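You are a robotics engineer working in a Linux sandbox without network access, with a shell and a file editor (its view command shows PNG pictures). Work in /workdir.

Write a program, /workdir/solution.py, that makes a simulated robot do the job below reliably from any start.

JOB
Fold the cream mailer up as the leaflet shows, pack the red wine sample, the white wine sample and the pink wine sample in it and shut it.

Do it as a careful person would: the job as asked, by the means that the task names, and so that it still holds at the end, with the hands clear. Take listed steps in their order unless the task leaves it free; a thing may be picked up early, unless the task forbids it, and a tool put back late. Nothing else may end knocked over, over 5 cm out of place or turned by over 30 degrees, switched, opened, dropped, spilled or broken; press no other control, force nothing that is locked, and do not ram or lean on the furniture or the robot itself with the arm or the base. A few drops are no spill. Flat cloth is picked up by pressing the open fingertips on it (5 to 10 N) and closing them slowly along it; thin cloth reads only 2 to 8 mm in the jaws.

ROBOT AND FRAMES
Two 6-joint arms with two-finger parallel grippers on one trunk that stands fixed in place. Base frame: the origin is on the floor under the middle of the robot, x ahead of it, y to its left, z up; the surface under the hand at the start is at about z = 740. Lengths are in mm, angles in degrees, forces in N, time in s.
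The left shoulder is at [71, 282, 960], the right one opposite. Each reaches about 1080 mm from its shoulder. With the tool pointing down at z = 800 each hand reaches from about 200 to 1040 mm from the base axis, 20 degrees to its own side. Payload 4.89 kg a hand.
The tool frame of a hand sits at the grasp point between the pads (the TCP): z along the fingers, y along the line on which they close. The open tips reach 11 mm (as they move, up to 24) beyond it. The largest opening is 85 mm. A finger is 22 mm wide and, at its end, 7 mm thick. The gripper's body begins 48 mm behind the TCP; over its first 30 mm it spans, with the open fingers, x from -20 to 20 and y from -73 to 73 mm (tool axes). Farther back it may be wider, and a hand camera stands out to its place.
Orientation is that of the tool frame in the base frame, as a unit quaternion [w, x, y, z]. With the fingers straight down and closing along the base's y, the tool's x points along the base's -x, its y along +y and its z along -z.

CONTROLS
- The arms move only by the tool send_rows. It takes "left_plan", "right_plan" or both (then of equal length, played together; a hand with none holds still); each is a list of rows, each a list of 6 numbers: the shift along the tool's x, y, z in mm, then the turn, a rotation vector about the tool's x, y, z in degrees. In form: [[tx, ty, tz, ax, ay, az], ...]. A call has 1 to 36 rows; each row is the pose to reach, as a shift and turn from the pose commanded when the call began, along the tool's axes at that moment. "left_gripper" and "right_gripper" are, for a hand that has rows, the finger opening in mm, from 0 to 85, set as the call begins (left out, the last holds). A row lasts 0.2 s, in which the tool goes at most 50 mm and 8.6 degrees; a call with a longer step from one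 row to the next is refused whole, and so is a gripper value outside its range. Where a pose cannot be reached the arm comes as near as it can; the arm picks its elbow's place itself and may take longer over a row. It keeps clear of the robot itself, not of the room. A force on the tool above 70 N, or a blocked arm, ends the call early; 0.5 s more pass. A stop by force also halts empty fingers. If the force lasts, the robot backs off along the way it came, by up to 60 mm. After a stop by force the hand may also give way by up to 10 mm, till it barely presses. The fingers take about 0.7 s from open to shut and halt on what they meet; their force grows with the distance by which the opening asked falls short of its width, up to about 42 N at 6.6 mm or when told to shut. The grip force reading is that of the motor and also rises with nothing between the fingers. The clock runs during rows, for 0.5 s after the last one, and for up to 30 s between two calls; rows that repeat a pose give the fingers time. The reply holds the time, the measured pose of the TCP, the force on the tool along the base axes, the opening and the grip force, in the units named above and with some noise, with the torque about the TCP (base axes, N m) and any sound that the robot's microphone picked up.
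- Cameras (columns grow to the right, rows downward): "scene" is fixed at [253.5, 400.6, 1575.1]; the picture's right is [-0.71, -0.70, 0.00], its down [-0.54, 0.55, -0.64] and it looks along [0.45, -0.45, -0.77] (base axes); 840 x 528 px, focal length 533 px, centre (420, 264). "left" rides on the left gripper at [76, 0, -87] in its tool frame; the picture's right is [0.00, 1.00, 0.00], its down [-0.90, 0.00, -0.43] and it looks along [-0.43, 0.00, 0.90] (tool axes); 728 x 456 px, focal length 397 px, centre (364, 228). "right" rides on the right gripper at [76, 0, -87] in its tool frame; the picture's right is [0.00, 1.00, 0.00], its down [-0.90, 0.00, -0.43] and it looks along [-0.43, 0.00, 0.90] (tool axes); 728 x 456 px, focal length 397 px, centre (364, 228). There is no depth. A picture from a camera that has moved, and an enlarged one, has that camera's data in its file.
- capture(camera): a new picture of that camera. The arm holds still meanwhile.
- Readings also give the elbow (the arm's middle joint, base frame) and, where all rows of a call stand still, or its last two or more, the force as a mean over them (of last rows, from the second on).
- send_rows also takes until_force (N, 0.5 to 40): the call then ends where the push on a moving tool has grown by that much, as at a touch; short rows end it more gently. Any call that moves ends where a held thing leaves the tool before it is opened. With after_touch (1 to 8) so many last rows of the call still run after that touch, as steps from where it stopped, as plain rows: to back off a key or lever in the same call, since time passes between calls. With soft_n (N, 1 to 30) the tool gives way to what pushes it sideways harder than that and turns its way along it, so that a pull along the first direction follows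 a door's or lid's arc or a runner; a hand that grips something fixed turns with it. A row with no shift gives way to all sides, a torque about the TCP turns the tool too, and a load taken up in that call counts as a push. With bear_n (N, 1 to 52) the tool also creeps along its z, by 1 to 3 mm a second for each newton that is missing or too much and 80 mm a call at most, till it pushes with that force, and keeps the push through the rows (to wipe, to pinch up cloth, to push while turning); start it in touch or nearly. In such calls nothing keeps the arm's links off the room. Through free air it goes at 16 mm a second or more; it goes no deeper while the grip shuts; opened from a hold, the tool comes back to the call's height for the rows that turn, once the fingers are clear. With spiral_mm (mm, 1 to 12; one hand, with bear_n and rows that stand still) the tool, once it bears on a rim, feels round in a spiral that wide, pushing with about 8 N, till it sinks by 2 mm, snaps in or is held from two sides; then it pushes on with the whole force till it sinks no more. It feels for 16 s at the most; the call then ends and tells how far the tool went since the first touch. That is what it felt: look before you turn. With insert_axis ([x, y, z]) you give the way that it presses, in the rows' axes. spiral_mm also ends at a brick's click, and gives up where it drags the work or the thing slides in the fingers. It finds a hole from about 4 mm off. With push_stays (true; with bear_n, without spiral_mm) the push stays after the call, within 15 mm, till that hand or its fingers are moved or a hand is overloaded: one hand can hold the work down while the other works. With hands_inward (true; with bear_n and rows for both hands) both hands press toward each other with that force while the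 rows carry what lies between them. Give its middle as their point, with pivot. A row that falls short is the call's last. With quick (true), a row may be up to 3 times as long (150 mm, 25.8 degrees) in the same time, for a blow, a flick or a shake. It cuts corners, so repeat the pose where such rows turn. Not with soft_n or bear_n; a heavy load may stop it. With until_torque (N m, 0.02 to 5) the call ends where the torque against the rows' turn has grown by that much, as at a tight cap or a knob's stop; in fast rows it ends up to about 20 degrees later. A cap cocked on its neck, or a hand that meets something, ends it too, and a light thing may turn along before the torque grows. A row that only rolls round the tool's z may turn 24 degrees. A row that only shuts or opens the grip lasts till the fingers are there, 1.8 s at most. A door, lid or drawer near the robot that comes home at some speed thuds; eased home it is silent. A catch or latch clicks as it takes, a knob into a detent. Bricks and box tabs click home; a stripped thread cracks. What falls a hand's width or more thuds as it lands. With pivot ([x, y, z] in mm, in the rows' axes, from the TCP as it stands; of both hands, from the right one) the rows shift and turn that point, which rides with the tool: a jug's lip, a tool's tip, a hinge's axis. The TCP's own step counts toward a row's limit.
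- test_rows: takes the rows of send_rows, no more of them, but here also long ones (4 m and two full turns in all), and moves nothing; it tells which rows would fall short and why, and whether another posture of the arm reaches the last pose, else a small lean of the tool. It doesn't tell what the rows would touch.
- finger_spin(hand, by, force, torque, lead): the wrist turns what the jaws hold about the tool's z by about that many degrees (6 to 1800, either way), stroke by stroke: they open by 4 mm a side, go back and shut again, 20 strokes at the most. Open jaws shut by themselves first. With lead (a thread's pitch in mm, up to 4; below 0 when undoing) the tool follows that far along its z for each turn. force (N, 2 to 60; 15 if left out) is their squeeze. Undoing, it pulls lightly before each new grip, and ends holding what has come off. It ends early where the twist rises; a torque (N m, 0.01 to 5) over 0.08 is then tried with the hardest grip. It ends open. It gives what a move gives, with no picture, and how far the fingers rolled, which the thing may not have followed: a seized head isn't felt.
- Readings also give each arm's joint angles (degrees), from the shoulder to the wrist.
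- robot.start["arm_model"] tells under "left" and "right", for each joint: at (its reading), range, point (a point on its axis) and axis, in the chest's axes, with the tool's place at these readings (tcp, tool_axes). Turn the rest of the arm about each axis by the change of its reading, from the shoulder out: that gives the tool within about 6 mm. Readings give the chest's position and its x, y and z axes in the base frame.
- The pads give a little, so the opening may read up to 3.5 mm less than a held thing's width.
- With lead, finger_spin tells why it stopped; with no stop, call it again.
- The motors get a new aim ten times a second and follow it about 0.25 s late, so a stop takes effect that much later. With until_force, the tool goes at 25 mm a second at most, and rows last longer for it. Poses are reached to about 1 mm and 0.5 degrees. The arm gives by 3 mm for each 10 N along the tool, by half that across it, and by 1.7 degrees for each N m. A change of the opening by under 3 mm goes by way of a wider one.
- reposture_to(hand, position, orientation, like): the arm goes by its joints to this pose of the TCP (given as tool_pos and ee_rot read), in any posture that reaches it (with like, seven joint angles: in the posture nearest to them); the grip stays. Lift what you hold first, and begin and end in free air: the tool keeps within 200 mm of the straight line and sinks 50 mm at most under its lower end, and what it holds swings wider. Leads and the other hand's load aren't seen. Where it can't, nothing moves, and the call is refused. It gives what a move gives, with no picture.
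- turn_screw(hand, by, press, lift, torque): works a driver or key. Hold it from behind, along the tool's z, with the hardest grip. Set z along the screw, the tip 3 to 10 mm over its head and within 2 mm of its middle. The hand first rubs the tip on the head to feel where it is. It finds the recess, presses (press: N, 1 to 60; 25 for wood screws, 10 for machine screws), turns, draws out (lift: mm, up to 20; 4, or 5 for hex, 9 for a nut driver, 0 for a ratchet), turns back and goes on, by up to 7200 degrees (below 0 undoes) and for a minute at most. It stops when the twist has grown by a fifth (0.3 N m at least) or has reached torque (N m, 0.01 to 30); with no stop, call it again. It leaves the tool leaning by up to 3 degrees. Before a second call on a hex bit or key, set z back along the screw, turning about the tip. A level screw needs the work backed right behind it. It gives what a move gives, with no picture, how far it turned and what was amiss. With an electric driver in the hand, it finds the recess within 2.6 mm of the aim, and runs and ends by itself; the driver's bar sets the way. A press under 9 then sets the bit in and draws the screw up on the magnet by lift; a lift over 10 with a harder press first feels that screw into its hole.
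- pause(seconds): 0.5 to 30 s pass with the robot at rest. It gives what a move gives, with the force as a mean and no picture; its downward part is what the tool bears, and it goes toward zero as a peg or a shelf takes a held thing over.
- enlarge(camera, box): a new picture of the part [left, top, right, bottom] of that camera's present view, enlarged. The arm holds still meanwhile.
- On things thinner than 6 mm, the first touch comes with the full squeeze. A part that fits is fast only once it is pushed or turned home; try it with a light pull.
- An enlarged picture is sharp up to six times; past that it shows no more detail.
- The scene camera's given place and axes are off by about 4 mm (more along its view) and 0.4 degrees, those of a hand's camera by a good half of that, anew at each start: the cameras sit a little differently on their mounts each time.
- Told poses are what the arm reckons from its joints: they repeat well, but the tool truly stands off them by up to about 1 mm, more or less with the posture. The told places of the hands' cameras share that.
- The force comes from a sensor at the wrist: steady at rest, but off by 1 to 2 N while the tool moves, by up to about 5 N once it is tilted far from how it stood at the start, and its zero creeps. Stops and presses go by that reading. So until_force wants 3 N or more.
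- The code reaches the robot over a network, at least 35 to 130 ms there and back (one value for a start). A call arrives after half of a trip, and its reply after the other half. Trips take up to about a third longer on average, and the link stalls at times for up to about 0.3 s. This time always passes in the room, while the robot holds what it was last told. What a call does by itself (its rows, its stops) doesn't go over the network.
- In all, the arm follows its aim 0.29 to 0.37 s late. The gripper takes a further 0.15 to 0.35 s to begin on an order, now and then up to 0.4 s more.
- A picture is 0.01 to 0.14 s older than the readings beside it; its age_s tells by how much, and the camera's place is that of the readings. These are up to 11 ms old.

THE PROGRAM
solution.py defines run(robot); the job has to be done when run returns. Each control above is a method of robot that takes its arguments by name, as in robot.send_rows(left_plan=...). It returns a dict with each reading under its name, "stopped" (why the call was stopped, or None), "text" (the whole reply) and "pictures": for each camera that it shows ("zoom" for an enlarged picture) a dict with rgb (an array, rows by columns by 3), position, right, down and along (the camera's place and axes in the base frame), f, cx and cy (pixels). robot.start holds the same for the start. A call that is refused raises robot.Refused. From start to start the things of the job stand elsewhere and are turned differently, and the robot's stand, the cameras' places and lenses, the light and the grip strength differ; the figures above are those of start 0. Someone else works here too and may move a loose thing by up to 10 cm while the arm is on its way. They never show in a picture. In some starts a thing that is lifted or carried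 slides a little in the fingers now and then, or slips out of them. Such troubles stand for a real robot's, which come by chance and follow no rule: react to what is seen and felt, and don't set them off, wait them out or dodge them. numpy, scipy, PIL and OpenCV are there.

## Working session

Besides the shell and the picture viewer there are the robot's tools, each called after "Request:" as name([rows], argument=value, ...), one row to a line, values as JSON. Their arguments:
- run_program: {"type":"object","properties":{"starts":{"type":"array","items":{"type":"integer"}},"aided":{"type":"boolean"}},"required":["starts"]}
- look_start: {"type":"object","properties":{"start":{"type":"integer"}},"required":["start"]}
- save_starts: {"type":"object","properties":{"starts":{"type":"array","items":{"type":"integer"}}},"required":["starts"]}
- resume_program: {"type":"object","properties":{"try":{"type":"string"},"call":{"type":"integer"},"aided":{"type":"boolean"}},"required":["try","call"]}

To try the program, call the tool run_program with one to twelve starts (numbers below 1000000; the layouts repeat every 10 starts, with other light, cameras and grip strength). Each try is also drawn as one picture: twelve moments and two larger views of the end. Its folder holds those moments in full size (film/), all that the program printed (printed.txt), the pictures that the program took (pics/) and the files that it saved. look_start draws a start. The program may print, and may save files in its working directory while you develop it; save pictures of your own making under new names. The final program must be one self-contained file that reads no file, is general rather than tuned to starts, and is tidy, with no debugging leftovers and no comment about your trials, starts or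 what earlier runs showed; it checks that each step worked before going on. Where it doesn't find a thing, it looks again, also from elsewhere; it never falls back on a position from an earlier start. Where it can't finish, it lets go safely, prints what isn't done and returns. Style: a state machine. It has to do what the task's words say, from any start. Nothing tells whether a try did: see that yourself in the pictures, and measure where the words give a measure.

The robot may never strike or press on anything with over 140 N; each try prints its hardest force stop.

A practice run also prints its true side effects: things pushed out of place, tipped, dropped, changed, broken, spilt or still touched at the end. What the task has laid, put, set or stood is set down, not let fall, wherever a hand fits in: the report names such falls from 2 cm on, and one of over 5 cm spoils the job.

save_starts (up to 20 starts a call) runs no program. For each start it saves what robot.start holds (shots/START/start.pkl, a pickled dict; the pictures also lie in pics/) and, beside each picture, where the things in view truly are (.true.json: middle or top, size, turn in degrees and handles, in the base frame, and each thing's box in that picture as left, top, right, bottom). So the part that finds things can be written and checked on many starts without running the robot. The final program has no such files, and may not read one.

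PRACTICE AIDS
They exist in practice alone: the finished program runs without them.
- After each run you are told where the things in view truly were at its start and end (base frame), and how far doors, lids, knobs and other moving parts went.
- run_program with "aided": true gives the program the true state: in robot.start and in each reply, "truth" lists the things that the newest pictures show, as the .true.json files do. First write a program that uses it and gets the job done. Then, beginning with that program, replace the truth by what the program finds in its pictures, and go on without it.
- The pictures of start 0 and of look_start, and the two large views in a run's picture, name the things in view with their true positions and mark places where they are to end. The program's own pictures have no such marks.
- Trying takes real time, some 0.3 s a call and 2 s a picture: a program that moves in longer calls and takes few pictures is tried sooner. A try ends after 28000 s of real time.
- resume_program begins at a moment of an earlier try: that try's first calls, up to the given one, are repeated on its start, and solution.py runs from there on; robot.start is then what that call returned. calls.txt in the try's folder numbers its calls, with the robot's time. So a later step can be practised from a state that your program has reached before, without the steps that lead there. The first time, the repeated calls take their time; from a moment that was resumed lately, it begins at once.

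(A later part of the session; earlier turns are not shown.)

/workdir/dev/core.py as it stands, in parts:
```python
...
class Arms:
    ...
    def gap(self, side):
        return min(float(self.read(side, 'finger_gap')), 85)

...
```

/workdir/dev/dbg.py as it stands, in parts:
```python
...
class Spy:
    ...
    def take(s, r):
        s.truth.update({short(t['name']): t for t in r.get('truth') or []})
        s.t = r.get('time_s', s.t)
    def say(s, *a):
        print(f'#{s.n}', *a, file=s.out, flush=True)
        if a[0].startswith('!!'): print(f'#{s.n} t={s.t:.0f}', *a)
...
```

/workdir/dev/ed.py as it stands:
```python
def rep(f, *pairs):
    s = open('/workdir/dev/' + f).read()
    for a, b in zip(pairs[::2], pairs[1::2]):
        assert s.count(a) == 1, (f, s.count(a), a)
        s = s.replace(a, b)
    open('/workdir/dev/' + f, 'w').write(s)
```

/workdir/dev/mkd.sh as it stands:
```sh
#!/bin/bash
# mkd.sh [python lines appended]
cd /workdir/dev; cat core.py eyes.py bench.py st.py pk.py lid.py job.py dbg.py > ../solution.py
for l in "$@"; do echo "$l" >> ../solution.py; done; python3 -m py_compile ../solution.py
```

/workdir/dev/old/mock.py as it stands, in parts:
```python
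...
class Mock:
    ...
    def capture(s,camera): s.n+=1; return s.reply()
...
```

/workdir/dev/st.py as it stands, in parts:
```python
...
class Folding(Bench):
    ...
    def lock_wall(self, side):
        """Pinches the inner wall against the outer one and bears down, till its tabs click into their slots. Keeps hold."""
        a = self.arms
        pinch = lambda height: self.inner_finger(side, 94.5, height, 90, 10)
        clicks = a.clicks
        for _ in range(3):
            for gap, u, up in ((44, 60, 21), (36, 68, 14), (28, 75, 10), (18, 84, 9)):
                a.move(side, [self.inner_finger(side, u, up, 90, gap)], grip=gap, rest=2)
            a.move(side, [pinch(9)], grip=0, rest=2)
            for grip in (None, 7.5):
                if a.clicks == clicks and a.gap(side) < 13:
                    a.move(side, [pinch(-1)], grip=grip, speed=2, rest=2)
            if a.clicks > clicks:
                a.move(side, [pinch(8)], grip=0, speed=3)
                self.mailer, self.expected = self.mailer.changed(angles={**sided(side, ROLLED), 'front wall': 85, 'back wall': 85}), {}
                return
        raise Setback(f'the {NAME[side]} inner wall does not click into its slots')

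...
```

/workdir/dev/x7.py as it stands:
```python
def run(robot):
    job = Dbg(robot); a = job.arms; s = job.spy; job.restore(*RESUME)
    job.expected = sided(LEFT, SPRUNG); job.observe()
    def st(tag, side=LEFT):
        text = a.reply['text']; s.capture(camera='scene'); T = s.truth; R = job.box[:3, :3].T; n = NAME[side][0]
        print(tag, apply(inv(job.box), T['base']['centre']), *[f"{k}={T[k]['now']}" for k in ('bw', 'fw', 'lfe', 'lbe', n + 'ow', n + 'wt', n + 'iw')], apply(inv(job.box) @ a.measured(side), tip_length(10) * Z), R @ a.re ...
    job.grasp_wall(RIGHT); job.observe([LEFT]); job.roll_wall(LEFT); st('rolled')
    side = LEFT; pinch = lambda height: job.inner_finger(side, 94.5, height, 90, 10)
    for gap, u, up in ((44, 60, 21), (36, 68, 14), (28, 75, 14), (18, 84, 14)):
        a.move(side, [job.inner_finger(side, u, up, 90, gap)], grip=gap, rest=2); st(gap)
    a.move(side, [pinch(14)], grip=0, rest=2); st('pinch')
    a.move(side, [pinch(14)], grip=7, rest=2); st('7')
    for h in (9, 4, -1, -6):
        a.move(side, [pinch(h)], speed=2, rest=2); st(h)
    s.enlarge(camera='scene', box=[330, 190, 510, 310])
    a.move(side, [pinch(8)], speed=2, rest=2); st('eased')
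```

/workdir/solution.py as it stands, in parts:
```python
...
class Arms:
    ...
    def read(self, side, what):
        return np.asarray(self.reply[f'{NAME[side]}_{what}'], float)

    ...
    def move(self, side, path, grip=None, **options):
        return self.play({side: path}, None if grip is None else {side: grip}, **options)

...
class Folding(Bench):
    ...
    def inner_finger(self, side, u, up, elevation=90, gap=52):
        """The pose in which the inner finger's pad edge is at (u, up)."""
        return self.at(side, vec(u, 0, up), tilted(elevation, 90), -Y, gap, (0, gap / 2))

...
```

```bash
cd /workdir/dev; cat dbg.py sm.py res.py vv.py; tail -5 ../solution.py | cut -c1-200
```

```text
# ================================================================ DEBUG WRAPPER
import time, pickle, base64, zlib, traceback
np.set_printoptions(precision=1, suppress=True, linewidth=250)
RESUME = None
STOP_AT = None
MAX_SETBACKS = 6
def short(n):
    if n in ('cream mailer', 'floor'): return 'base'
    n = n.replace('cream mailer ', '').replace('lid wing', 'wing')
    return 'lid' if n == 'lid' else n.split()[0] if n.endswith('sample') else ''.join(w[0] for w in n.split())
class Spy:
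    def __init__(s, robot):
        s.r, s.n, s.start, s.Refused = robot, 0, robot.start, robot.Refused
        s.truth, s.job, s.t0, s.t = {}, None, time.time(), 0
        s.out = open('trace.txt', 'w'); s.take(robot.start)
    def take(s, r):
        s.truth.update({short(t['name']): t for t in r.get('truth') or []})
        s.t = r.get('time_s', s.t)
    def say(s, *a):
        print(f'#{s.n}', *a, file=s.out, flush=True)
        if a[0].startswith('!!'): print(f'#{s.n} t={s.t:.0f}', *a)
    def __getattr__(s, name):
        f = getattr(s.r, name)
        def call(**k):
            s.n += 1
            r = f(**k); s.take(r)
            if name == 'send_rows':
                Bi = inv(s.job.box) if s.job.mailer else np.eye(4)
                who = [fr.name for fr in traceback.extract_stack() if fr.name not in ('call', 'send', 'play', 'move')][-1]
                o = f"#{s.n} t={s.t:.0f} {who}"
                for h in NAME.values():
                    w, x, y, z = r[h + '_ee_rot']; g = r[h + '_finger_gap']
                    P = pose(r[h + '_tool_pos'], Rotation.from_quat([x, y, z, w]).as_matrix())
                    o += f" | {h[0]}{'*' if h + '_plan' in k else ''}{apply(Bi @ P, [0, 0, tip_length(min(g, 85))])} F{Bi[:3, :3] @ r[h + '_force']} g{g}"
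                extra = [l[:150] for l in r['text'].split('\n') if not l.startswith(('time_s', 'left_', 'right_', 'chest', 'left joints allow', 'right joints allow'))]
                print(o, extra or '', file=s.out, flush=True)
            return r
        return call
class Quit(BaseException): pass
class Dbg(Job):
    def __init__(s, robot):
        s.spy = Spy(robot); super().__init__(s.spy); s.spy.job = s; s.log = []; s.states = {}; s.shots = []; s.count = 0
    def view(s, side):
        v = super().view(side); v.n = s.spy.n
        s.shots.append(dict(n=v.n, side=side, tool=s.arms.measured(side), gap=s.arms.gap(side), mount=s.mounts[side], truth=dict(s.spy.truth),
                            who=traceback.extract_stack()[-2].name, mailer=s.mailer and (s.mailer.place, s.mailer.angles)))
        return v
    def versus(s, tag):
        T = s.spy.truth; b = T.get('base')
        o = f"{tag} box {s.box[:2, 3]} {heading_of(s.box):.1f}"
        if b: o += f" err {s.box[:2, 3] - b['centre'][:2]} {(heading_of(s.box) - b['yaw'] + 180) % 360 - 180:.1f}"
        A = {short(n): a for n, a in s.mailer.angles.items()}
        for n in sorted(set(A) | {n for n, t in T.items() if abs(t.get('now', 0)) > 3}):
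            o += f" {n}={A.get(n, 0):.0f}" + (f"/{T[n]['now']:.0f}" if n in T else '')
        s.spy.say(o)
    def bottles_versus(s):
        for n, b in s.bottles.items():
            t = s.spy.truth.get(n)
            s.spy.say(' ', n, b.place[:2, 3], round(heading_of(b.place)), t and ('err', b.place[:2, 3] - t['centre'][:2], round((heading_of(b.place) - t['yaw'] + 180) % 360 - 180)))
    def locate(s, views, expected):
        t0 = time.time(); found = super().locate(views, expected)
        s.log.append(dict(views=[v.n for v in views], expected=expected, before=(s.mailer.place, s.mailer.angles), found=(found.place, found.angles), truth=dict(s.spy.truth)))
        s.note = f's{support(found, views)} {time.time() - t0:.1f}s'
        return found
    def observe(s, *a, **k):
        super().observe(*a, **k); s.versus('observe ' + s.note); s.save()
    def save(s):
        pickle.dump(dict(log=s.log, shots=s.shots, states=s.states, edge=s.edge), open('log.pkl', 'wb'))
    def snapshot(s, name):
        thing = lambda t: t and (t.place, t.angles)
        keep = {k: v for k, v in s.__dict__.items() if k not in ('arms', 'spy', 'log', 'states', 'shots', 'views', 'mailer', 'bottles', 'room', 'note')}
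        s.states[s.spy.n] = dict(state=name, keep=keep, mailer=thing(s.mailer), bottles={n: thing(b) for n, b in s.bottles.items()},
                                 room=s.room and np.packbits(s.room[1]), aim=dict(s.arms.aim), truth=dict(s.spy.truth))
        s.states[s.spy.n] = pickle.loads(pickle.dumps(s.states[s.spy.n])); s.save()
    def restore(s, n, blob):
        d = pickle.loads(zlib.decompress(base64.b64decode(blob))); s.__dict__.update(d['keep']); s.spy.n = n; s.spy.truth = {**d['truth'], **s.spy.truth}
        s.mailer = d['mailer'] and Thing(MAILER, *d['mailer']); s.bottles = {n: Thing(BOTTLE, *b) for n, b in d['bottles'].items()}
        P = Chart([]).points; s.room = P, np.unpackbits(d['room'])[:P[..., 0].size].reshape(P.shape[:2]).astype(bool)
        s.arms.aim = d['aim']; s.visits = Counter(); s.count = 0; s.views = [s.view(h) for h in NAME]
        return d['state']
def logged(name):
    plain = getattr(Job, name)
    def state(s):
        if name == STOP_AT: raise Quit
        s.spy.say(f'== {name} ({time.time() - s.spy.t0:.0f} s real)'); s.snapshot(name)
        try:
            out = plain(s)
        except (Setback, s.spy.Refused) as e:
            s.spy.say('!! SETBACK', e, [f.name for f in traceback.extract_tb(e.__traceback__)][2:-1]); s.count += 1
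            if not getattr(s.spy.r, 'mock', 0): s.spy.capture(camera='scene')
            s.save()
            if s.count > MAX_SETBACKS: raise Quit
            raise
        if name in ('survey', 'make_room'): s.versus(f'{name} edge {s.edge} lane {s.lane}'); s.bottles_versus()
        if name == 'stow_bottle': s.spy.say('  seen', [(w, (inv(s.box) @ b.place)[:2, 3], round(heading_of(inv(s.box) @ b.place))) for w, b in bottles_in(s.mailer, s.views).items()])
        if name == 'stow_bottle': s.spy.say('  truth', [(n, apply(inv(s.box), t['centre']), round(t['yaw'] - heading_of(s.box))) for n, t in s.spy.truth.items() if n in ('red', 'white', 'pink') and n not in s.bottles])
        return out
    setattr(Dbg, name, state)
for _n in 'survey make_room place_blank raise_back_wall raise_front_wall fold_ears raise_outer_walls roll_inner_walls fetch_bottle stow_bottle fold_wings shut_lid fold_tuck_flap seat_tabs'.split():
    if hasattr(Job, _n): logged(_n)
def run(robot):
    job = Dbg(robot)
    try:
        job.run(job.restore(*RESUME)) if RESUME else job.run()
    except Quit:
        pass
    finally:
        job.save()
"""sm.py run...: summary of traces"""
import sys,re,glob
for r in sys.argv[1:]:
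  for d in sorted(glob.glob(f'/workdir/runs/{r}*')):
    L=open(d+'/trace.txt').read().split('\n'); o=[]; fmax=(0,''); clicks=0; errs=[]; last=''; truth=''
    for l in L:
        if '!!' in l: o.append(l[:150])
        m=re.match(r'#(\d+) t=\d+ (\w+)',l)
        if m:
            for f in re.findall(r'F\[([^\]]*)\]',l):
                v=sum(float(x)**2 for x in f.split())**.5
                if v>fmax[0]: fmax=(round(v),m.group(1)+m.group(2))
            clicks+=l.count('click')
            if 'thud' in l or 'crack' in l: o.append(l[:30]+l[l.index("['"):][:80] if "['" in l else l[:30])
            if m.group(2) in('drag','shove','move_aside','turn_blank','enter_box') and m.group(2)!=last: o.append(m.group(2)+'@'+m.group(1)); last=m.group(2)
        m=re.search(r'err \[([^\]]*)\] (\S+)',l)
        if m and 'observe' in l: errs.append(max(abs(float(x)) for x in m.group(1).split())); obs=l
        if 'truth' in l: truth=' '.join(f"{w}({' '.join(p.replace(',',' ').split()[:3])} {(int(y)+90)%180-90})" for w,p,y in re.findall(r"'(\w+)', array\(\[([^\]]*)\]\), (-?\d+)",l))
    print(d.split('/')[-1],'Fmax',fmax,'clicks',clicks,'maxerr',max(errs or[0]),truth,' '.join(re.findall(r' ((?:bw|fw|lid|tf|lw|rw|lwt|rwt)=\S+)',obs)) if errs else '')
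    print('    ',' | '.join(o))
"""res.py rundir [call]: lists states, or prints the RESUME line"""
import sys,pickle,zlib,base64
S=pickle.load(open(f'/workdir/runs/{sys.argv[1]}/log.pkl','rb'))['states']
if len(sys.argv)<3: print({n:d['state'] for n,d in S.items()})
else: n=int(sys.argv[2]); print(f"RESUME = ({n}, {base64.b64encode(zlib.compress(pickle.dumps(S[n]))).decode()!r})")
"""offline access to logged views"""
import sys,pickle,glob,time; sys.path.insert(0,'/workdir/dev')
for f in('core','eyes','bench','st','pk','lid','job'): exec(open(f'/workdir/dev/{f}.py').read())
from rect import load
np.set_printoptions(precision=1,suppress=True,linewidth=220)
def short(n):
    if n in ('cream mailer', 'floor'): return 'base'
    n = n.replace('cream mailer ', '').replace('lid wing', 'wing')
    return 'lid' if n == 'lid' else n.split()[0] if n.endswith('sample') else ''.join(w[0] for w in n.split())
LONG={short(n):n for n in MAILER.creases}
class Run:
    def __init__(s,name):
        s.dir=glob.glob(f'/workdir/runs/{name}*')[0]; s.d=pickle.load(open(s.dir+'/log.pkl','rb')); s.shots={x['n']:x for x in s.d['shots']}; s.log=s.d['log']; s.edge=s.d['edge']; s.name=name
        F=sorted(f for f in glob.glob(s.dir+'/pics/*.png') if 'scene' not in f); F=F[len(F)-len(s.shots):]; s.files=dict(zip(sorted(s.shots),F))
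    def view(s,n):
        x=s.shots[n]; v=View(x['side'],load(s.files[n]),x['tool'],x['gap']); v.camera=v.told@x['mount']; v.n=n; return v
    def place(s,t): return pose((*t['centre'][:2],TABLE),turn(Z,t['yaw']))
    def mailer(s,n):
        T=s.shots[n]['truth']; return Thing(MAILER,s.place(T['base']),{LONG[k]:t['now'] for k,t in T.items() if k in LONG and 'now' in t})
    def bottle(s,n,w):
        t=s.shots[n]['truth'][w]; return Thing(BOTTLE,pose((0,0,t['centre'][2]-748.4))@s.place(t))
def show(view,*things,zoom=1,box=None):
    im=np.uint8(np.clip(view.rgb,0,255)); im=cv2.resize(im,None,fx=zoom,fy=zoom,interpolation=cv2.INTER_CUBIC)
    for thing in things:
        t=Trace(view,thing); f,o=t.edges(6)
        for p,s,ol,ff,oo in zip(t.pixels,t.seen,t.outline,f,o):
            if s: cv2.circle(im,tuple(np.round((p+.5)*zoom-.5).astype(int).tolist()),2 if ol else 1,(0,0,255) if ff and abs(oo)<2.5 else (255,0,0) if ol else (255,0,255),-1)
    if box: im=im[int(box[1]*zoom):int(box[3]*zoom),int(box[0]*zoom):int(box[2]*zoom)].copy()
    cv2.putText(im,str(getattr(view,'n','')),(4,16),0,.55,(255,255,0),2)
    return im
def sheet(ims,cols,sc=1):
    ims=[cv2.resize(i,None,fx=sc,fy=sc,interpolation=cv2.INTER_AREA) for i in ims]
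    while len(ims)%cols: ims.append(ims[0]*0)
    cv2.imwrite('/workdir/pics/m.png',np.vstack([np.hstack(ims[i:i+cols]) for i in range(0,len(ims),cols)])[:,:,::-1])
    a.move(side, [pinch(14)], grip=7, rest=2); st('7')
    for h in (9, 4, -1, -6):
        a.move(side, [pinch(h)], speed=2, rest=2); st(h)
    s.enlarge(camera='scene', box=[330, 190, 510, 310])
    a.move(side, [pinch(8)], speed=2, rest=2); st('eased')
```

Request:
resume_program(try="036_start16", call=210, aided=true)

```text
start 16: the program ran to its end; ended at 452 s after 41 calls; force stops 0; side effects: club box is still touched; club box right side is still touched; club box right inner is still touched; club box left side is still touched; club box left inner is still touched; picture: runs/042_start16/film.png
truly, at the start (base frame, mm): cream mailer middle [754.0, 69.0, 741.0], turned -52.0 degrees; red wine sample middle [709.0, 401.0, 748.0], turned -114.0 degrees; cream mailer inside top [757.0, 72.0, 743.0], turned -52.0 degrees; white wine sample middle [888.0, 410.0, 748.0], turned -69.0 degrees; pink wine sample middle [749.0, -397.0, 748.0], turned 177.0 degrees; cream mailer left inner wall middle [626.0, 232.0, 741.0], turned to 0.0 degrees (shut 90.0, open 0.0); cream mailer left wall top middle [647.0, 204.0, 741.0], turned to -0.0 degrees (shut 90.0, open 0.0); cream mailer left front ear middle [605.0, 113.0, 741.0], turned to -0.0 degrees (shut 90.0, open 0.0); cream mailer left outer wall middle [670.0, 176.0, 741.0], turned to -0.0 degrees (shut 90.0, open 0.0); cream mailer front wall middle [683.0, 13.0, 741.0], turned to 0.0 degrees (shut 90.0, open 0.0); cream mailer right front ear middle [761.0, -85.0, 741.0], turned to -0.0 degrees (shut 90.0, open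 0.0); cream mailer left back ear middle [746.0, 224.0, 741.0], turned to 0.0 degrees (shut 90.0, open 0.0); cream mailer right outer wall middle [838.0, -38.0, 741.0], turned to -0.0 degrees (shut 90.0, open 0.0); cream mailer right wall top middle [860.0, -66.0, 741.0], turned to 0.0 degrees (shut 90.0, open 0.0); cream mailer right inner wall middle [882.0, -94.0, 741.0], turned to 0.0 degrees (shut 90.0, open 0.0); cream mailer left lid wing middle [824.0, 272.0, 741.0], turned to 0.0 degrees (shut 90.0, open 0.0)
truly, at the end (base frame, mm): cream mailer middle [693.0, 23.0, 744.0], turned -91.0 degrees; red wine sample middle [709.0, 401.0, 748.0], turned -114.0 degrees; cream mailer inside top [697.0, 23.0, 745.0], turned -91.0 degrees; white wine sample middle [888.0, 410.0, 748.0], turned -69.0 degrees; cream mailer right inner wall middle [691.0, -74.0, 775.0], turned to 88.3 degrees (shut 90.0, open 0.0); cream mailer right outer wall middle [691.0, -80.0, 775.0], turned to 90.4 degrees (shut 90.0, open 0.0); cream mailer left outer wall middle [695.0, 126.0, 778.0], turned to 90.2 degrees (shut 90.0, open 0.0); cream mailer left inner wall middle [695.0, 119.0, 781.0], turned to 114.8 degrees (shut 90.0, open 0.0); cream mailer right wall top middle [691.0, -77.0, 807.0], turned to 92.2 degrees (shut 90.0, open 0.0); cream mailer right back ear middle [726.0, -78.0, 775.0], turned to 90.0 degrees (shut 90.0, open 0.0); cream mailer left back ear middle [730.0, 122.0, 779.0], turned to 89.7 degrees (shut 90.0, open 0.0); cream mailer right front ear middle [656.0, -77.0, 775.0], turned to 90.0 degrees (shut 90.0, open 0.0); cream mailer left front ear middle [660.0, 123.0, 779.0], turned to 89.7 degrees (shut 90.0, open 0.0); cream mailer left wall top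 middle [695.0, 122.0, 812.0], turned to 65.0 degrees (shut 90.0, open 0.0); cream mailer right lid wing middle [760.0, -96.0, 863.0], turned to 0.1 degrees (shut 90.0, open 0.0); cream mailer back wall middle [754.0, 21.0, 776.0], turned to 85.1 degrees (shut 90.0, open 0.0)
truly, parts that move: cream mailer left inner wall turns from 90 (shut) to 0 (open) degrees: 0 at the start, 0 to 116.8 on the way, 114.8 at the end; cream mailer left wall top turns from 90 (shut) to 0 (open) degrees: -0 at the start, -0 to 65.1 on the way, 65 at the end; cream mailer left front ear turns from 90 (shut) to 0 (open) degrees: -0 at the start, -0 to 90 on the way, 89.7 at the end; cream mailer left outer wall turns from 90 (shut) to 0 (open) degrees: -0 at the start, -0 to 90.4 on the way, 90.2 at the end; cream mailer front wall turns from 90 (shut) to 0 (open) degrees: 0 at the start, 0 to 85.2 on the way, 85.1 at the end; cream mailer right front ear turns from 90 (shut) to 0 (open) degrees: -0 at the start, -0 to 90 on the way, 90 at the end; cream mailer left back ear turns from 90 (shut) to 0 (open) degrees: 0 at the start, 0 to 90 on the way, 89.7 at the end; cream mailer right outer wall turns from 90 (shut) to 0 (open) degrees: -0 at the start, -0 to 90.4 on the way, 90.4 at the end
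rolled [-2.6 -1.   2. ] bw=85.2 fw=85.2 lfe=89.5 lbe=89.5 low=89.4 lwt=49.3 liw=84.2 [-82.   -0.3  24.7] [-1.1 -0.3  1.7] 52.4 1.2 []
44 [-0.6 -0.9  2. ] bw=85.2 fw=85.1 lfe=89.9 lbe=89.9 low=90.3 lwt=52.4 liw=91.2 [-83.1   0.5  19.8] [-3.6  0.2  2.9] 43.1 2.7 []
36 [ 0.4 -0.9  2. ] bw=85.2 fw=85.1 lfe=90.0 lbe=90.0 low=90.4 lwt=56.5 liw=97.4 [-87.5   0.7  14.4] [-4.   0.6  2.9] 34.3 3.1 []
28 [ 0.4 -0.9  2. ] bw=85.2 fw=85.1 lfe=90.0 lbe=90.0 low=90.4 lwt=57.7 liw=104.1 [-91.    0.5  14.5] [-5.4  0.5  2.9] 26.0 3.7 []
18 [0.4 0.1 2. ] bw=85.2 fw=85.1 lfe=90.0 lbe=90.0 low=90.4 lwt=61.1 liw=107.5 [-94.3   0.5  14.6] [-5.1  1.2  2.3] 19.6 4.0 []
pinch [-0.6 -0.9  2. ] bw=85.2 fw=85.1 lfe=89.8 lbe=89.8 low=90.3 lwt=63.0 liw=116.8 [-100.8    0.    14.2] [-4.1  0.6 -0.1] 9.2 18.0 []
7 [-0.6  0.1  2. ] bw=85.2 fw=85.1 lfe=89.8 lbe=89.8 low=90.3 lwt=63.0 liw=116.7 [-100.7    0.8   14.3] [-4.7 -0.3  0.2] 9.2 6.1 []
9 [-0.6 -0.9  2. ] bw=85.2 fw=85.1 lfe=89.8 lbe=89.8 low=90.3 lwt=63.3 liw=116.5 [-100.7    1.    12.6] [-4.1 -0.6  7. ] 9.2 7.9 []
4 [-0.6 -0.9  2. ] bw=85.2 fw=85.1 lfe=89.8 lbe=89.8 low=90.2 lwt=64.1 liw=115.7 [-100.7    1.4    8.3] [-4.2 -1.2 10.3] 9.2 8.6 []
-1 [-0.6 -0.9  2. ] bw=85.1 fw=85.1 lfe=89.7 lbe=89.7 low=90.2 lwt=64.9 liw=114.9 [-100.7    1.4    3.9] [-5.2  0.4 10.1] 9.2 8.6 []
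-6 [-0.6 -0.9  2. ] bw=85.1 fw=85.1 lfe=89.7 lbe=89.7 low=90.2 lwt=65.1 liw=114.7 [-100.5    1.3    2.4] [-6.2 -2.1 18.5] 9.2 8.0 []
eased [-0.6 -0.9  4. ] bw=85.1 fw=85.1 lfe=89.7 lbe=89.7 low=90.2 lwt=65.0 liw=114.8 [-100.8    0.4    6.4] [-5.   0.6  0. ] 9.2 7.8 []
```

```bash
cd /workdir/dev; python3 - <<'E'
s=open('x7.py').read()
i=s.index("    a.move(side, [pinch(14)], grip=0, rest=2); st('pinch')")
s=s[:i].replace("(36, 68, 14), (28, 75, 14), (18, 84, 14)","(36, 68, 20), (28, 75, 20), (18, 84, 20)").replace("; st(gap)","")+'''    a.move(side, [pinch(20)], grip=0, rest=2); st('pinch')
    for h in (15, 11, 7, 3, -1, -5):
        a.move(side, [pinch(h)], speed=2, rest=2); st(h)
    a.move(side, [pinch(8)], speed=2, rest=2); st('eased')
'''
open('x8.py','w').write(s)
E
./mkd.sh "$(python3 res.py 036_start16 210 2>/dev/null || grep '^RESUME = (' ../solution.py)" "$(cat x8.py)"; grep -c '^RESUME' ../solution.py
```

```text
2
```

Request:
resume_program(try="036_start16", call=210, aided=true)

```text
start 16: the program ran to its end; ended at 453 s after 39 calls; force stops 0; side effects: club box right side is still touched; club box right inner is still touched; club box left side is still touched; club box left inner is still touched; picture: runs/043_start16/film.png
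truly, at the start (base frame, mm): cream mailer middle [754.0, 69.0, 741.0], turned -52.0 degrees; red wine sample middle [709.0, 401.0, 748.0], turned -114.0 degrees; cream mailer inside top [757.0, 72.0, 743.0], turned -52.0 degrees; white wine sample middle [888.0, 410.0, 748.0], turned -69.0 degrees; pink wine sample middle [749.0, -397.0, 748.0], turned 177.0 degrees; cream mailer left inner wall middle [626.0, 232.0, 741.0], turned to 0.0 degrees (shut 90.0, open 0.0); cream mailer left wall top middle [647.0, 204.0, 741.0], turned to -0.0 degrees (shut 90.0, open 0.0); cream mailer left front ear middle [605.0, 113.0, 741.0], turned to -0.0 degrees (shut 90.0, open 0.0); cream mailer left outer wall middle [670.0, 176.0, 741.0], turned to -0.0 degrees (shut 90.0, open 0.0); cream mailer front wall middle [683.0, 13.0, 741.0], turned to 0.0 degrees (shut 90.0, open 0.0); cream mailer right front ear middle [761.0, -85.0, 741.0], turned to -0.0 degrees (shut 90.0, open 0.0); cream mailer left back ear middle [746.0, 224.0, 741.0], turned to 0.0 degrees (shut 90.0, open 0.0); cream mailer right outer wall middle [838.0, -38.0, 741.0], turned to -0.0 degrees (shut 90.0, open 0.0); cream mailer right wall top middle [860.0, -66.0, 741.0], turned to 0.0 degrees (shut 90.0, open 0.0); cream mailer right inner wall middle [882.0, -94.0, 741.0], turned to 0.0 degrees (shut 90.0, open 0.0); cream mailer left lid wing middle [824.0, 272.0, 741.0], turned to 0.0 degrees (shut 90.0, open 0.0)
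truly, at the end (base frame, mm): cream mailer middle [692.0, 23.0, 742.0], turned -91.0 degrees; red wine sample middle [709.0, 401.0, 748.0], turned -114.0 degrees; cream mailer inside top [696.0, 23.0, 744.0], turned -91.0 degrees; white wine sample middle [888.0, 410.0, 748.0], turned -69.0 degrees; cream mailer right inner wall middle [691.0, -74.0, 774.0], turned to 88.3 degrees (shut 90.0, open 0.0); cream mailer right outer wall middle [691.0, -81.0, 774.0], turned to 90.0 degrees (shut 90.0, open 0.0); cream mailer left outer wall middle [694.0, 126.0, 776.0], turned to 89.9 degrees (shut 90.0, open 0.0); cream mailer left inner wall middle [694.0, 120.0, 778.0], turned to 109.7 degrees (shut 90.0, open 0.0); cream mailer right wall top middle [691.0, -77.0, 807.0], turned to 92.1 degrees (shut 90.0, open 0.0); cream mailer right back ear middle [726.0, -78.0, 775.0], turned to 89.6 degrees (shut 90.0, open 0.0); cream mailer right front ear middle [656.0, -77.0, 775.0], turned to 89.6 degrees (shut 90.0, open 0.0); cream mailer left wall top middle [694.0, 122.0, 809.0], turned to 70.4 degrees (shut 90.0, open 0.0); cream mailer left front ear middle [659.0, 123.0, 776.0], turned to 89.6 degrees (shut 90.0, open 0.0); cream mailer right lid wing middle [761.0, -95.0, 863.0], turned to 0.1 degrees (shut 90.0, open 0.0); cream mailer left lid wing middle [764.0, 137.0, 865.0], turned to 0.1 degrees (shut 90.0, open 0.0); cream mailer back wall middle [754.0, 22.0, 775.0], turned to 85.1 degrees (shut 90.0, open 0.0)
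truly, parts that move: cream mailer left inner wall turns from 90 (shut) to 0 (open) degrees: 0 at the start, 0 to 117.1 on the way, 109.7 at the end; cream mailer left wall top turns from 90 (shut) to 0 (open) degrees: -0 at the start, -0 to 70.4 on the way, 70.4 at the end; cream mailer left front ear turns from 90 (shut) to 0 (open) degrees: -0 at the start, -0 to 90 on the way, 89.6 at the end; cream mailer left outer wall turns from 90 (shut) to 0 (open) degrees: -0 at the start, -0 to 90.4 on the way, 89.9 at the end; cream mailer front wall turns from 90 (shut) to 0 (open) degrees: 0 at the start, 0 to 85.2 on the way, 85.1 at the end; cream mailer right front ear turns from 90 (shut) to 0 (open) degrees: -0 at the start, -0 to 89.8 on the way, 89.6 at the end; cream mailer left back ear turns from 90 (shut) to 0 (open) degrees: 0 at the start, 0 to 90 on the way, 89.6 at the end; cream mailer right outer wall turns from 90 (shut) to 0 (open) degrees: -0 at the start, -0 to 90.2 on the way, 90 at the end
rolled [-3.2 -0.8  2. ] bw=85.2 fw=85.2 lfe=89.5 lbe=89.5 low=89.4 lwt=49.1 liw=84.1 [-82.2   0.   25.2] [-1.   0.2  1.1] 52.4 1.4 []
pinch [-1.2 -0.8  2. ] bw=85.1 fw=85.1 lfe=89.8 lbe=89.8 low=90.3 lwt=62.7 liw=117.1 [-101.3    0.9   20.7] [-2.2 -0.6  0.1] 9.2 18.7 []
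15 [-0.2 -0.7  2. ] bw=85.1 fw=85.1 lfe=89.9 lbe=89.9 low=90.3 lwt=62.7 liw=117.0 [-101.     1.    20.5] [-4.  -3.5  9.7] 9.2 19.0 []
11 [-0.2 -0.7  2. ] bw=85.1 fw=85.1 lfe=89.9 lbe=89.9 low=90.3 lwt=63.4 liw=116.4 [-100.9    1.    20.3] [-2.7 -5.3 18.7] 9.2 18.8 []
7 [-0.2 -0.7  2. ] bw=85.1 fw=85.1 lfe=89.9 lbe=89.9 low=90.3 lwt=65.1 liw=114.7 [-100.7    1.6   17.7] [-3.8 -3.6 21.7] 9.2 18.7 []
3 [-0.2 -0.7  2. ] bw=85.1 fw=85.1 lfe=89.8 lbe=89.8 low=90.2 lwt=67.0 liw=112.9 [-100.8    1.9   13.8] [-4.5 -2.5 22. ] 9.2 18.9 []
-1 [-0.2 -0.7  2. ] bw=85.1 fw=85.1 lfe=89.8 lbe=89.8 low=90.2 lwt=68.6 liw=111.4 [-100.6    2.4    9.7] [-4.6 -1.7 21.8] 9.2 19.2 []
-5 [-0.2 -0.7  2. ] bw=85.1 fw=85.1 lfe=89.7 lbe=89.7 low=90.1 lwt=70.1 liw=109.9 [-100.7    2.7    5.9] [-4.7 -1.2 21.8] 9.2 19.0 []
eased [-1.1 -1.8  2. ] bw=85.1 fw=85.1 lfe=89.6 lbe=89.6 low=89.9 lwt=70.4 liw=109.7 [-101.1    1.2    7.1] [-2.2  1.2  0.4] 9.2 19.1 []
```

```bash
cd /workdir/dev; grep '^RESUME = (' ../solution.py > r210.txt; python3 - <<'E'
s=open('x8.py').read()
i=s.index("    a.move(side, [pinch(20)], grip=0, rest=2); st('pinch')")
s=s[:i]+'''    a.move(side, [job.inner_finger(side, 86, 46, 90, 18)], speed=10); st('up')
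    a.move(side, [pinch(46)], grip=0, rest=2); st('pinch')
    for h, v in ((36, 2), (28, 4), (20, 1), (12, 2), (4, 2), (-3, 2)):
        a.move(side, [pinch(h)], speed=v); st(h)
    a.move(side, [pinch(8)], speed=2, rest=2); st('eased')
'''
open('x8.py','w').write(s)
E
./mkd.sh "$(cat r210.txt)" "$(cat x8.py)"
```

```text
(no output)
```

Request:
resume_program(try="036_start16", call=210, aided=true)

```text
start 16: the program ran to its end; ended at 454 s after 39 calls; force stops 0; side effects: club box right side is still touched; club box right inner is still touched; club box left side is still touched; club box left inner is still touched; picture: runs/044_start16/film.png
truly, at the start (base frame, mm): cream mailer middle [754.0, 69.0, 741.0], turned -52.0 degrees; red wine sample middle [709.0, 401.0, 748.0], turned -114.0 degrees; cream mailer inside top [757.0, 72.0, 743.0], turned -52.0 degrees; white wine sample middle [888.0, 410.0, 748.0], turned -69.0 degrees; pink wine sample middle [749.0, -397.0, 748.0], turned 177.0 degrees; cream mailer left inner wall middle [626.0, 232.0, 741.0], turned to 0.0 degrees (shut 90.0, open 0.0); cream mailer left wall top middle [647.0, 204.0, 741.0], turned to -0.0 degrees (shut 90.0, open 0.0); cream mailer left front ear middle [605.0, 113.0, 741.0], turned to -0.0 degrees (shut 90.0, open 0.0); cream mailer left outer wall middle [670.0, 176.0, 741.0], turned to -0.0 degrees (shut 90.0, open 0.0); cream mailer front wall middle [683.0, 13.0, 741.0], turned to 0.0 degrees (shut 90.0, open 0.0); cream mailer right front ear middle [761.0, -85.0, 741.0], turned to -0.0 degrees (shut 90.0, open 0.0); cream mailer left back ear middle [746.0, 224.0, 741.0], turned to 0.0 degrees (shut 90.0, open 0.0);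 cream mailer right outer wall middle [838.0, -38.0, 741.0], turned to -0.0 degrees (shut 90.0, open 0.0); cream mailer right wall top middle [860.0, -66.0, 741.0], turned to 0.0 degrees (shut 90.0, open 0.0); cream mailer right inner wall middle [882.0, -94.0, 741.0], turned to 0.0 degrees (shut 90.0, open 0.0); cream mailer left lid wing middle [824.0, 272.0, 741.0], turned to 0.0 degrees (shut 90.0, open 0.0)
truly, at the end (base frame, mm): cream mailer middle [693.0, 23.0, 741.0], turned -91.0 degrees; red wine sample middle [709.0, 401.0, 748.0], turned -114.0 degrees; cream mailer inside top [697.0, 23.0, 743.0], turned -91.0 degrees; white wine sample middle [888.0, 410.0, 748.0], turned -69.0 degrees; cream mailer right outer wall middle [691.0, -80.0, 774.0], turned to 90.0 degrees (shut 90.0, open 0.0); cream mailer right inner wall middle [691.0, -74.0, 774.0], turned to 88.8 degrees (shut 90.0, open 0.0); cream mailer left outer wall middle [695.0, 126.0, 774.0], turned to 90.0 degrees (shut 90.0, open 0.0); cream mailer left inner wall middle [695.0, 120.0, 777.0], turned to 110.5 degrees (shut 90.0, open 0.0); cream mailer right wall top middle [691.0, -77.0, 806.0], turned to 91.7 degrees (shut 90.0, open 0.0); cream mailer left wall top middle [695.0, 123.0, 808.0], turned to 69.6 degrees (shut 90.0, open 0.0); cream mailer right back ear middle [726.0, -78.0, 775.0], turned to 89.6 degrees (shut 90.0, open 0.0); cream mailer right front ear middle [656.0, -77.0, 775.0], turned to 89.6 degrees (shut 90.0, open 0.0); cream mailer left front ear middle [660.0, 124.0, 775.0], turned to 89.6 degrees (shut 90.0, open 0.0); cream mailer left lid wing middle [764.0, 138.0, 863.0], turned to 0.1 degrees (shut 90.0, open 0.0); cream mailer right lid wing middle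 [760.0, -95.0, 863.0], turned to 0.1 degrees (shut 90.0, open 0.0); cream mailer back wall middle [754.0, 22.0, 774.0], turned to 85.1 degrees (shut 90.0, open 0.0)
truly, parts that move: cream mailer left inner wall turns from 90 (shut) to 0 (open) degrees: 0 at the start, 0 to 119.1 on the way, 110.5 at the end; cream mailer left wall top turns from 90 (shut) to 0 (open) degrees: -0 at the start, -0 to 69.6 on the way, 69.6 at the end; cream mailer left front ear turns from 90 (shut) to 0 (open) degrees: -0 at the start, -0 to 90 on the way, 89.6 at the end; cream mailer left outer wall turns from 90 (shut) to 0 (open) degrees: -0 at the start, -0 to 90.4 on the way, 90 at the end; cream mailer front wall turns from 90 (shut) to 0 (open) degrees: 0 at the start, 0 to 85.2 on the way, 85.1 at the end; cream mailer right front ear turns from 90 (shut) to 0 (open) degrees: -0 at the start, -0 to 89.8 on the way, 89.6 at the end; cream mailer left back ear turns from 90 (shut) to 0 (open) degrees: 0 at the start, 0 to 90 on the way, 89.6 at the end; cream mailer right outer wall turns from 90 (shut) to 0 (open) degrees: -0 at the start, -0 to 90.3 on the way, 90 at the end
rolled [-2.6 -1.3  2. ] bw=85.2 fw=85.1 lfe=89.4 lbe=89.4 low=89.2 lwt=49.4 liw=84.4 [-82.3   0.   25.1] [-0.4  0.1  1. ] 52.4 0.4 []
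up [-1.6 -0.3  2. ] bw=85.2 fw=85.1 lfe=89.0 lbe=89.0 low=86.2 lwt=50.0 liw=87.8 [-95.    0.6  46.5] [ 0.3 -0.1  0.8] 26.0 0.1 []
pinch [-0.6 -0.3  2. ] bw=85.2 fw=85.1 lfe=90.0 lbe=90.0 low=90.4 lwt=60.5 liw=119.1 [-100.8    0.1   46.6] [-2.4  0.1  0.8] 9.2 23.8 []
36 [-0.6 -0.3  2. ] bw=85.2 fw=85.1 lfe=90.0 lbe=90.0 low=90.4 lwt=60.7 liw=118.9 [-101.     0.5   46.3] [-4.6 -4.8 21.1] 9.2 23.7 []
28 [-0.6 -0.3  2. ] bw=85.2 fw=85.1 lfe=90.0 lbe=90.0 low=90.4 lwt=61.1 liw=118.5 [-100.7    1.6   41.5] [-5.2 -5.2 27.1] 9.2 23.9 []
20 [-0.6 -0.3  2. ] bw=85.2 fw=85.1 lfe=89.9 lbe=89.9 low=90.3 lwt=63.0 liw=116.8 [-101.     2.4   33.9] [-3.4 -3.5 27.5] 9.2 23.8 []
12 [-0.6 -0.3  2. ] bw=85.2 fw=85.1 lfe=89.9 lbe=89.9 low=90.3 lwt=65.0 liw=114.9 [-100.9    3.    26.2] [-4.  -1.9 27.6] 9.2 23.5 []
4 [-0.6 -0.3  2. ] bw=85.2 fw=85.1 lfe=89.8 lbe=89.8 low=90.3 lwt=67.0 liw=112.9 [-100.6    3.7   18.1] [-4.3 -1.5 27.7] 9.2 23.5 []
-3 [-0.6 -0.3  2. ] bw=85.2 fw=85.1 lfe=89.8 lbe=89.8 low=90.3 lwt=68.9 liw=111.1 [-100.8    3.9   11.3] [-4.7  0.4 27.5] 9.2 24.0 []
eased [-0.6 -1.3  2. ] bw=85.2 fw=85.1 lfe=89.6 lbe=89.6 low=90.0 lwt=69.6 liw=110.5 [-101.     2.    11.1] [-2.2  0.9  6.6] 9.2 23.9 []
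```

```bash
cd /workdir/dev; python3 - <<'E'
from ed import rep
rep('st.py','''            for gap, u, up in ((44, 60, 21), (36, 68, 14), (28, 75, 10), (18, 84, 9)):
                a.move(side, [self.inner_finger(side, u, up, 90, gap)], grip=gap, rest=2)
            a.move(side, [pinch(9)], grip=0, rest=2)
            for grip in (None, 7.5):
                if a.clicks == clicks and a.gap(side) < 13:
                    a.move(side, [pinch(-1)], grip=grip, speed=2, rest=2)
''','''            for gap, u, up in ((44, 60, 21), (36, 68, 16), (28, 75, 14), (18, 84, 14)):
                a.move(side, [self.inner_finger(side, u, up, 90, gap)], grip=gap, rest=2)
            a.move(side, [pinch(14)], grip=0, rest=2)
            for height in (4, 0, -4):
                if a.clicks == clicks and a.gap(side) < 13:
                    a.move(side, [pinch(height)], speed=2, rest=2)
''')
rep('dbg.py','''                print(o, extra or '', file=s.out, flush=True)
''','''                print(o, extra or '', file=s.out, flush=True)
                if who == 'lock_wall' and PEEK and min(r['left_finger_gap'] if 'left_plan' in k else r['right_finger_gap'], 85) < 13:
                    s.n += 1; s.take(s.r.capture(camera='scene')); s.say('  peek', *[f"{n}={s.truth[n]['now']}" for n in ('lwt', 'liw', 'rwt', 'riw') if n in s.truth])
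''','MAX_SETBACKS = 6\n','MAX_SETBACKS = 6\nPEEK = True\n')
E
./mkd.sh
```

```text
(no output)
```

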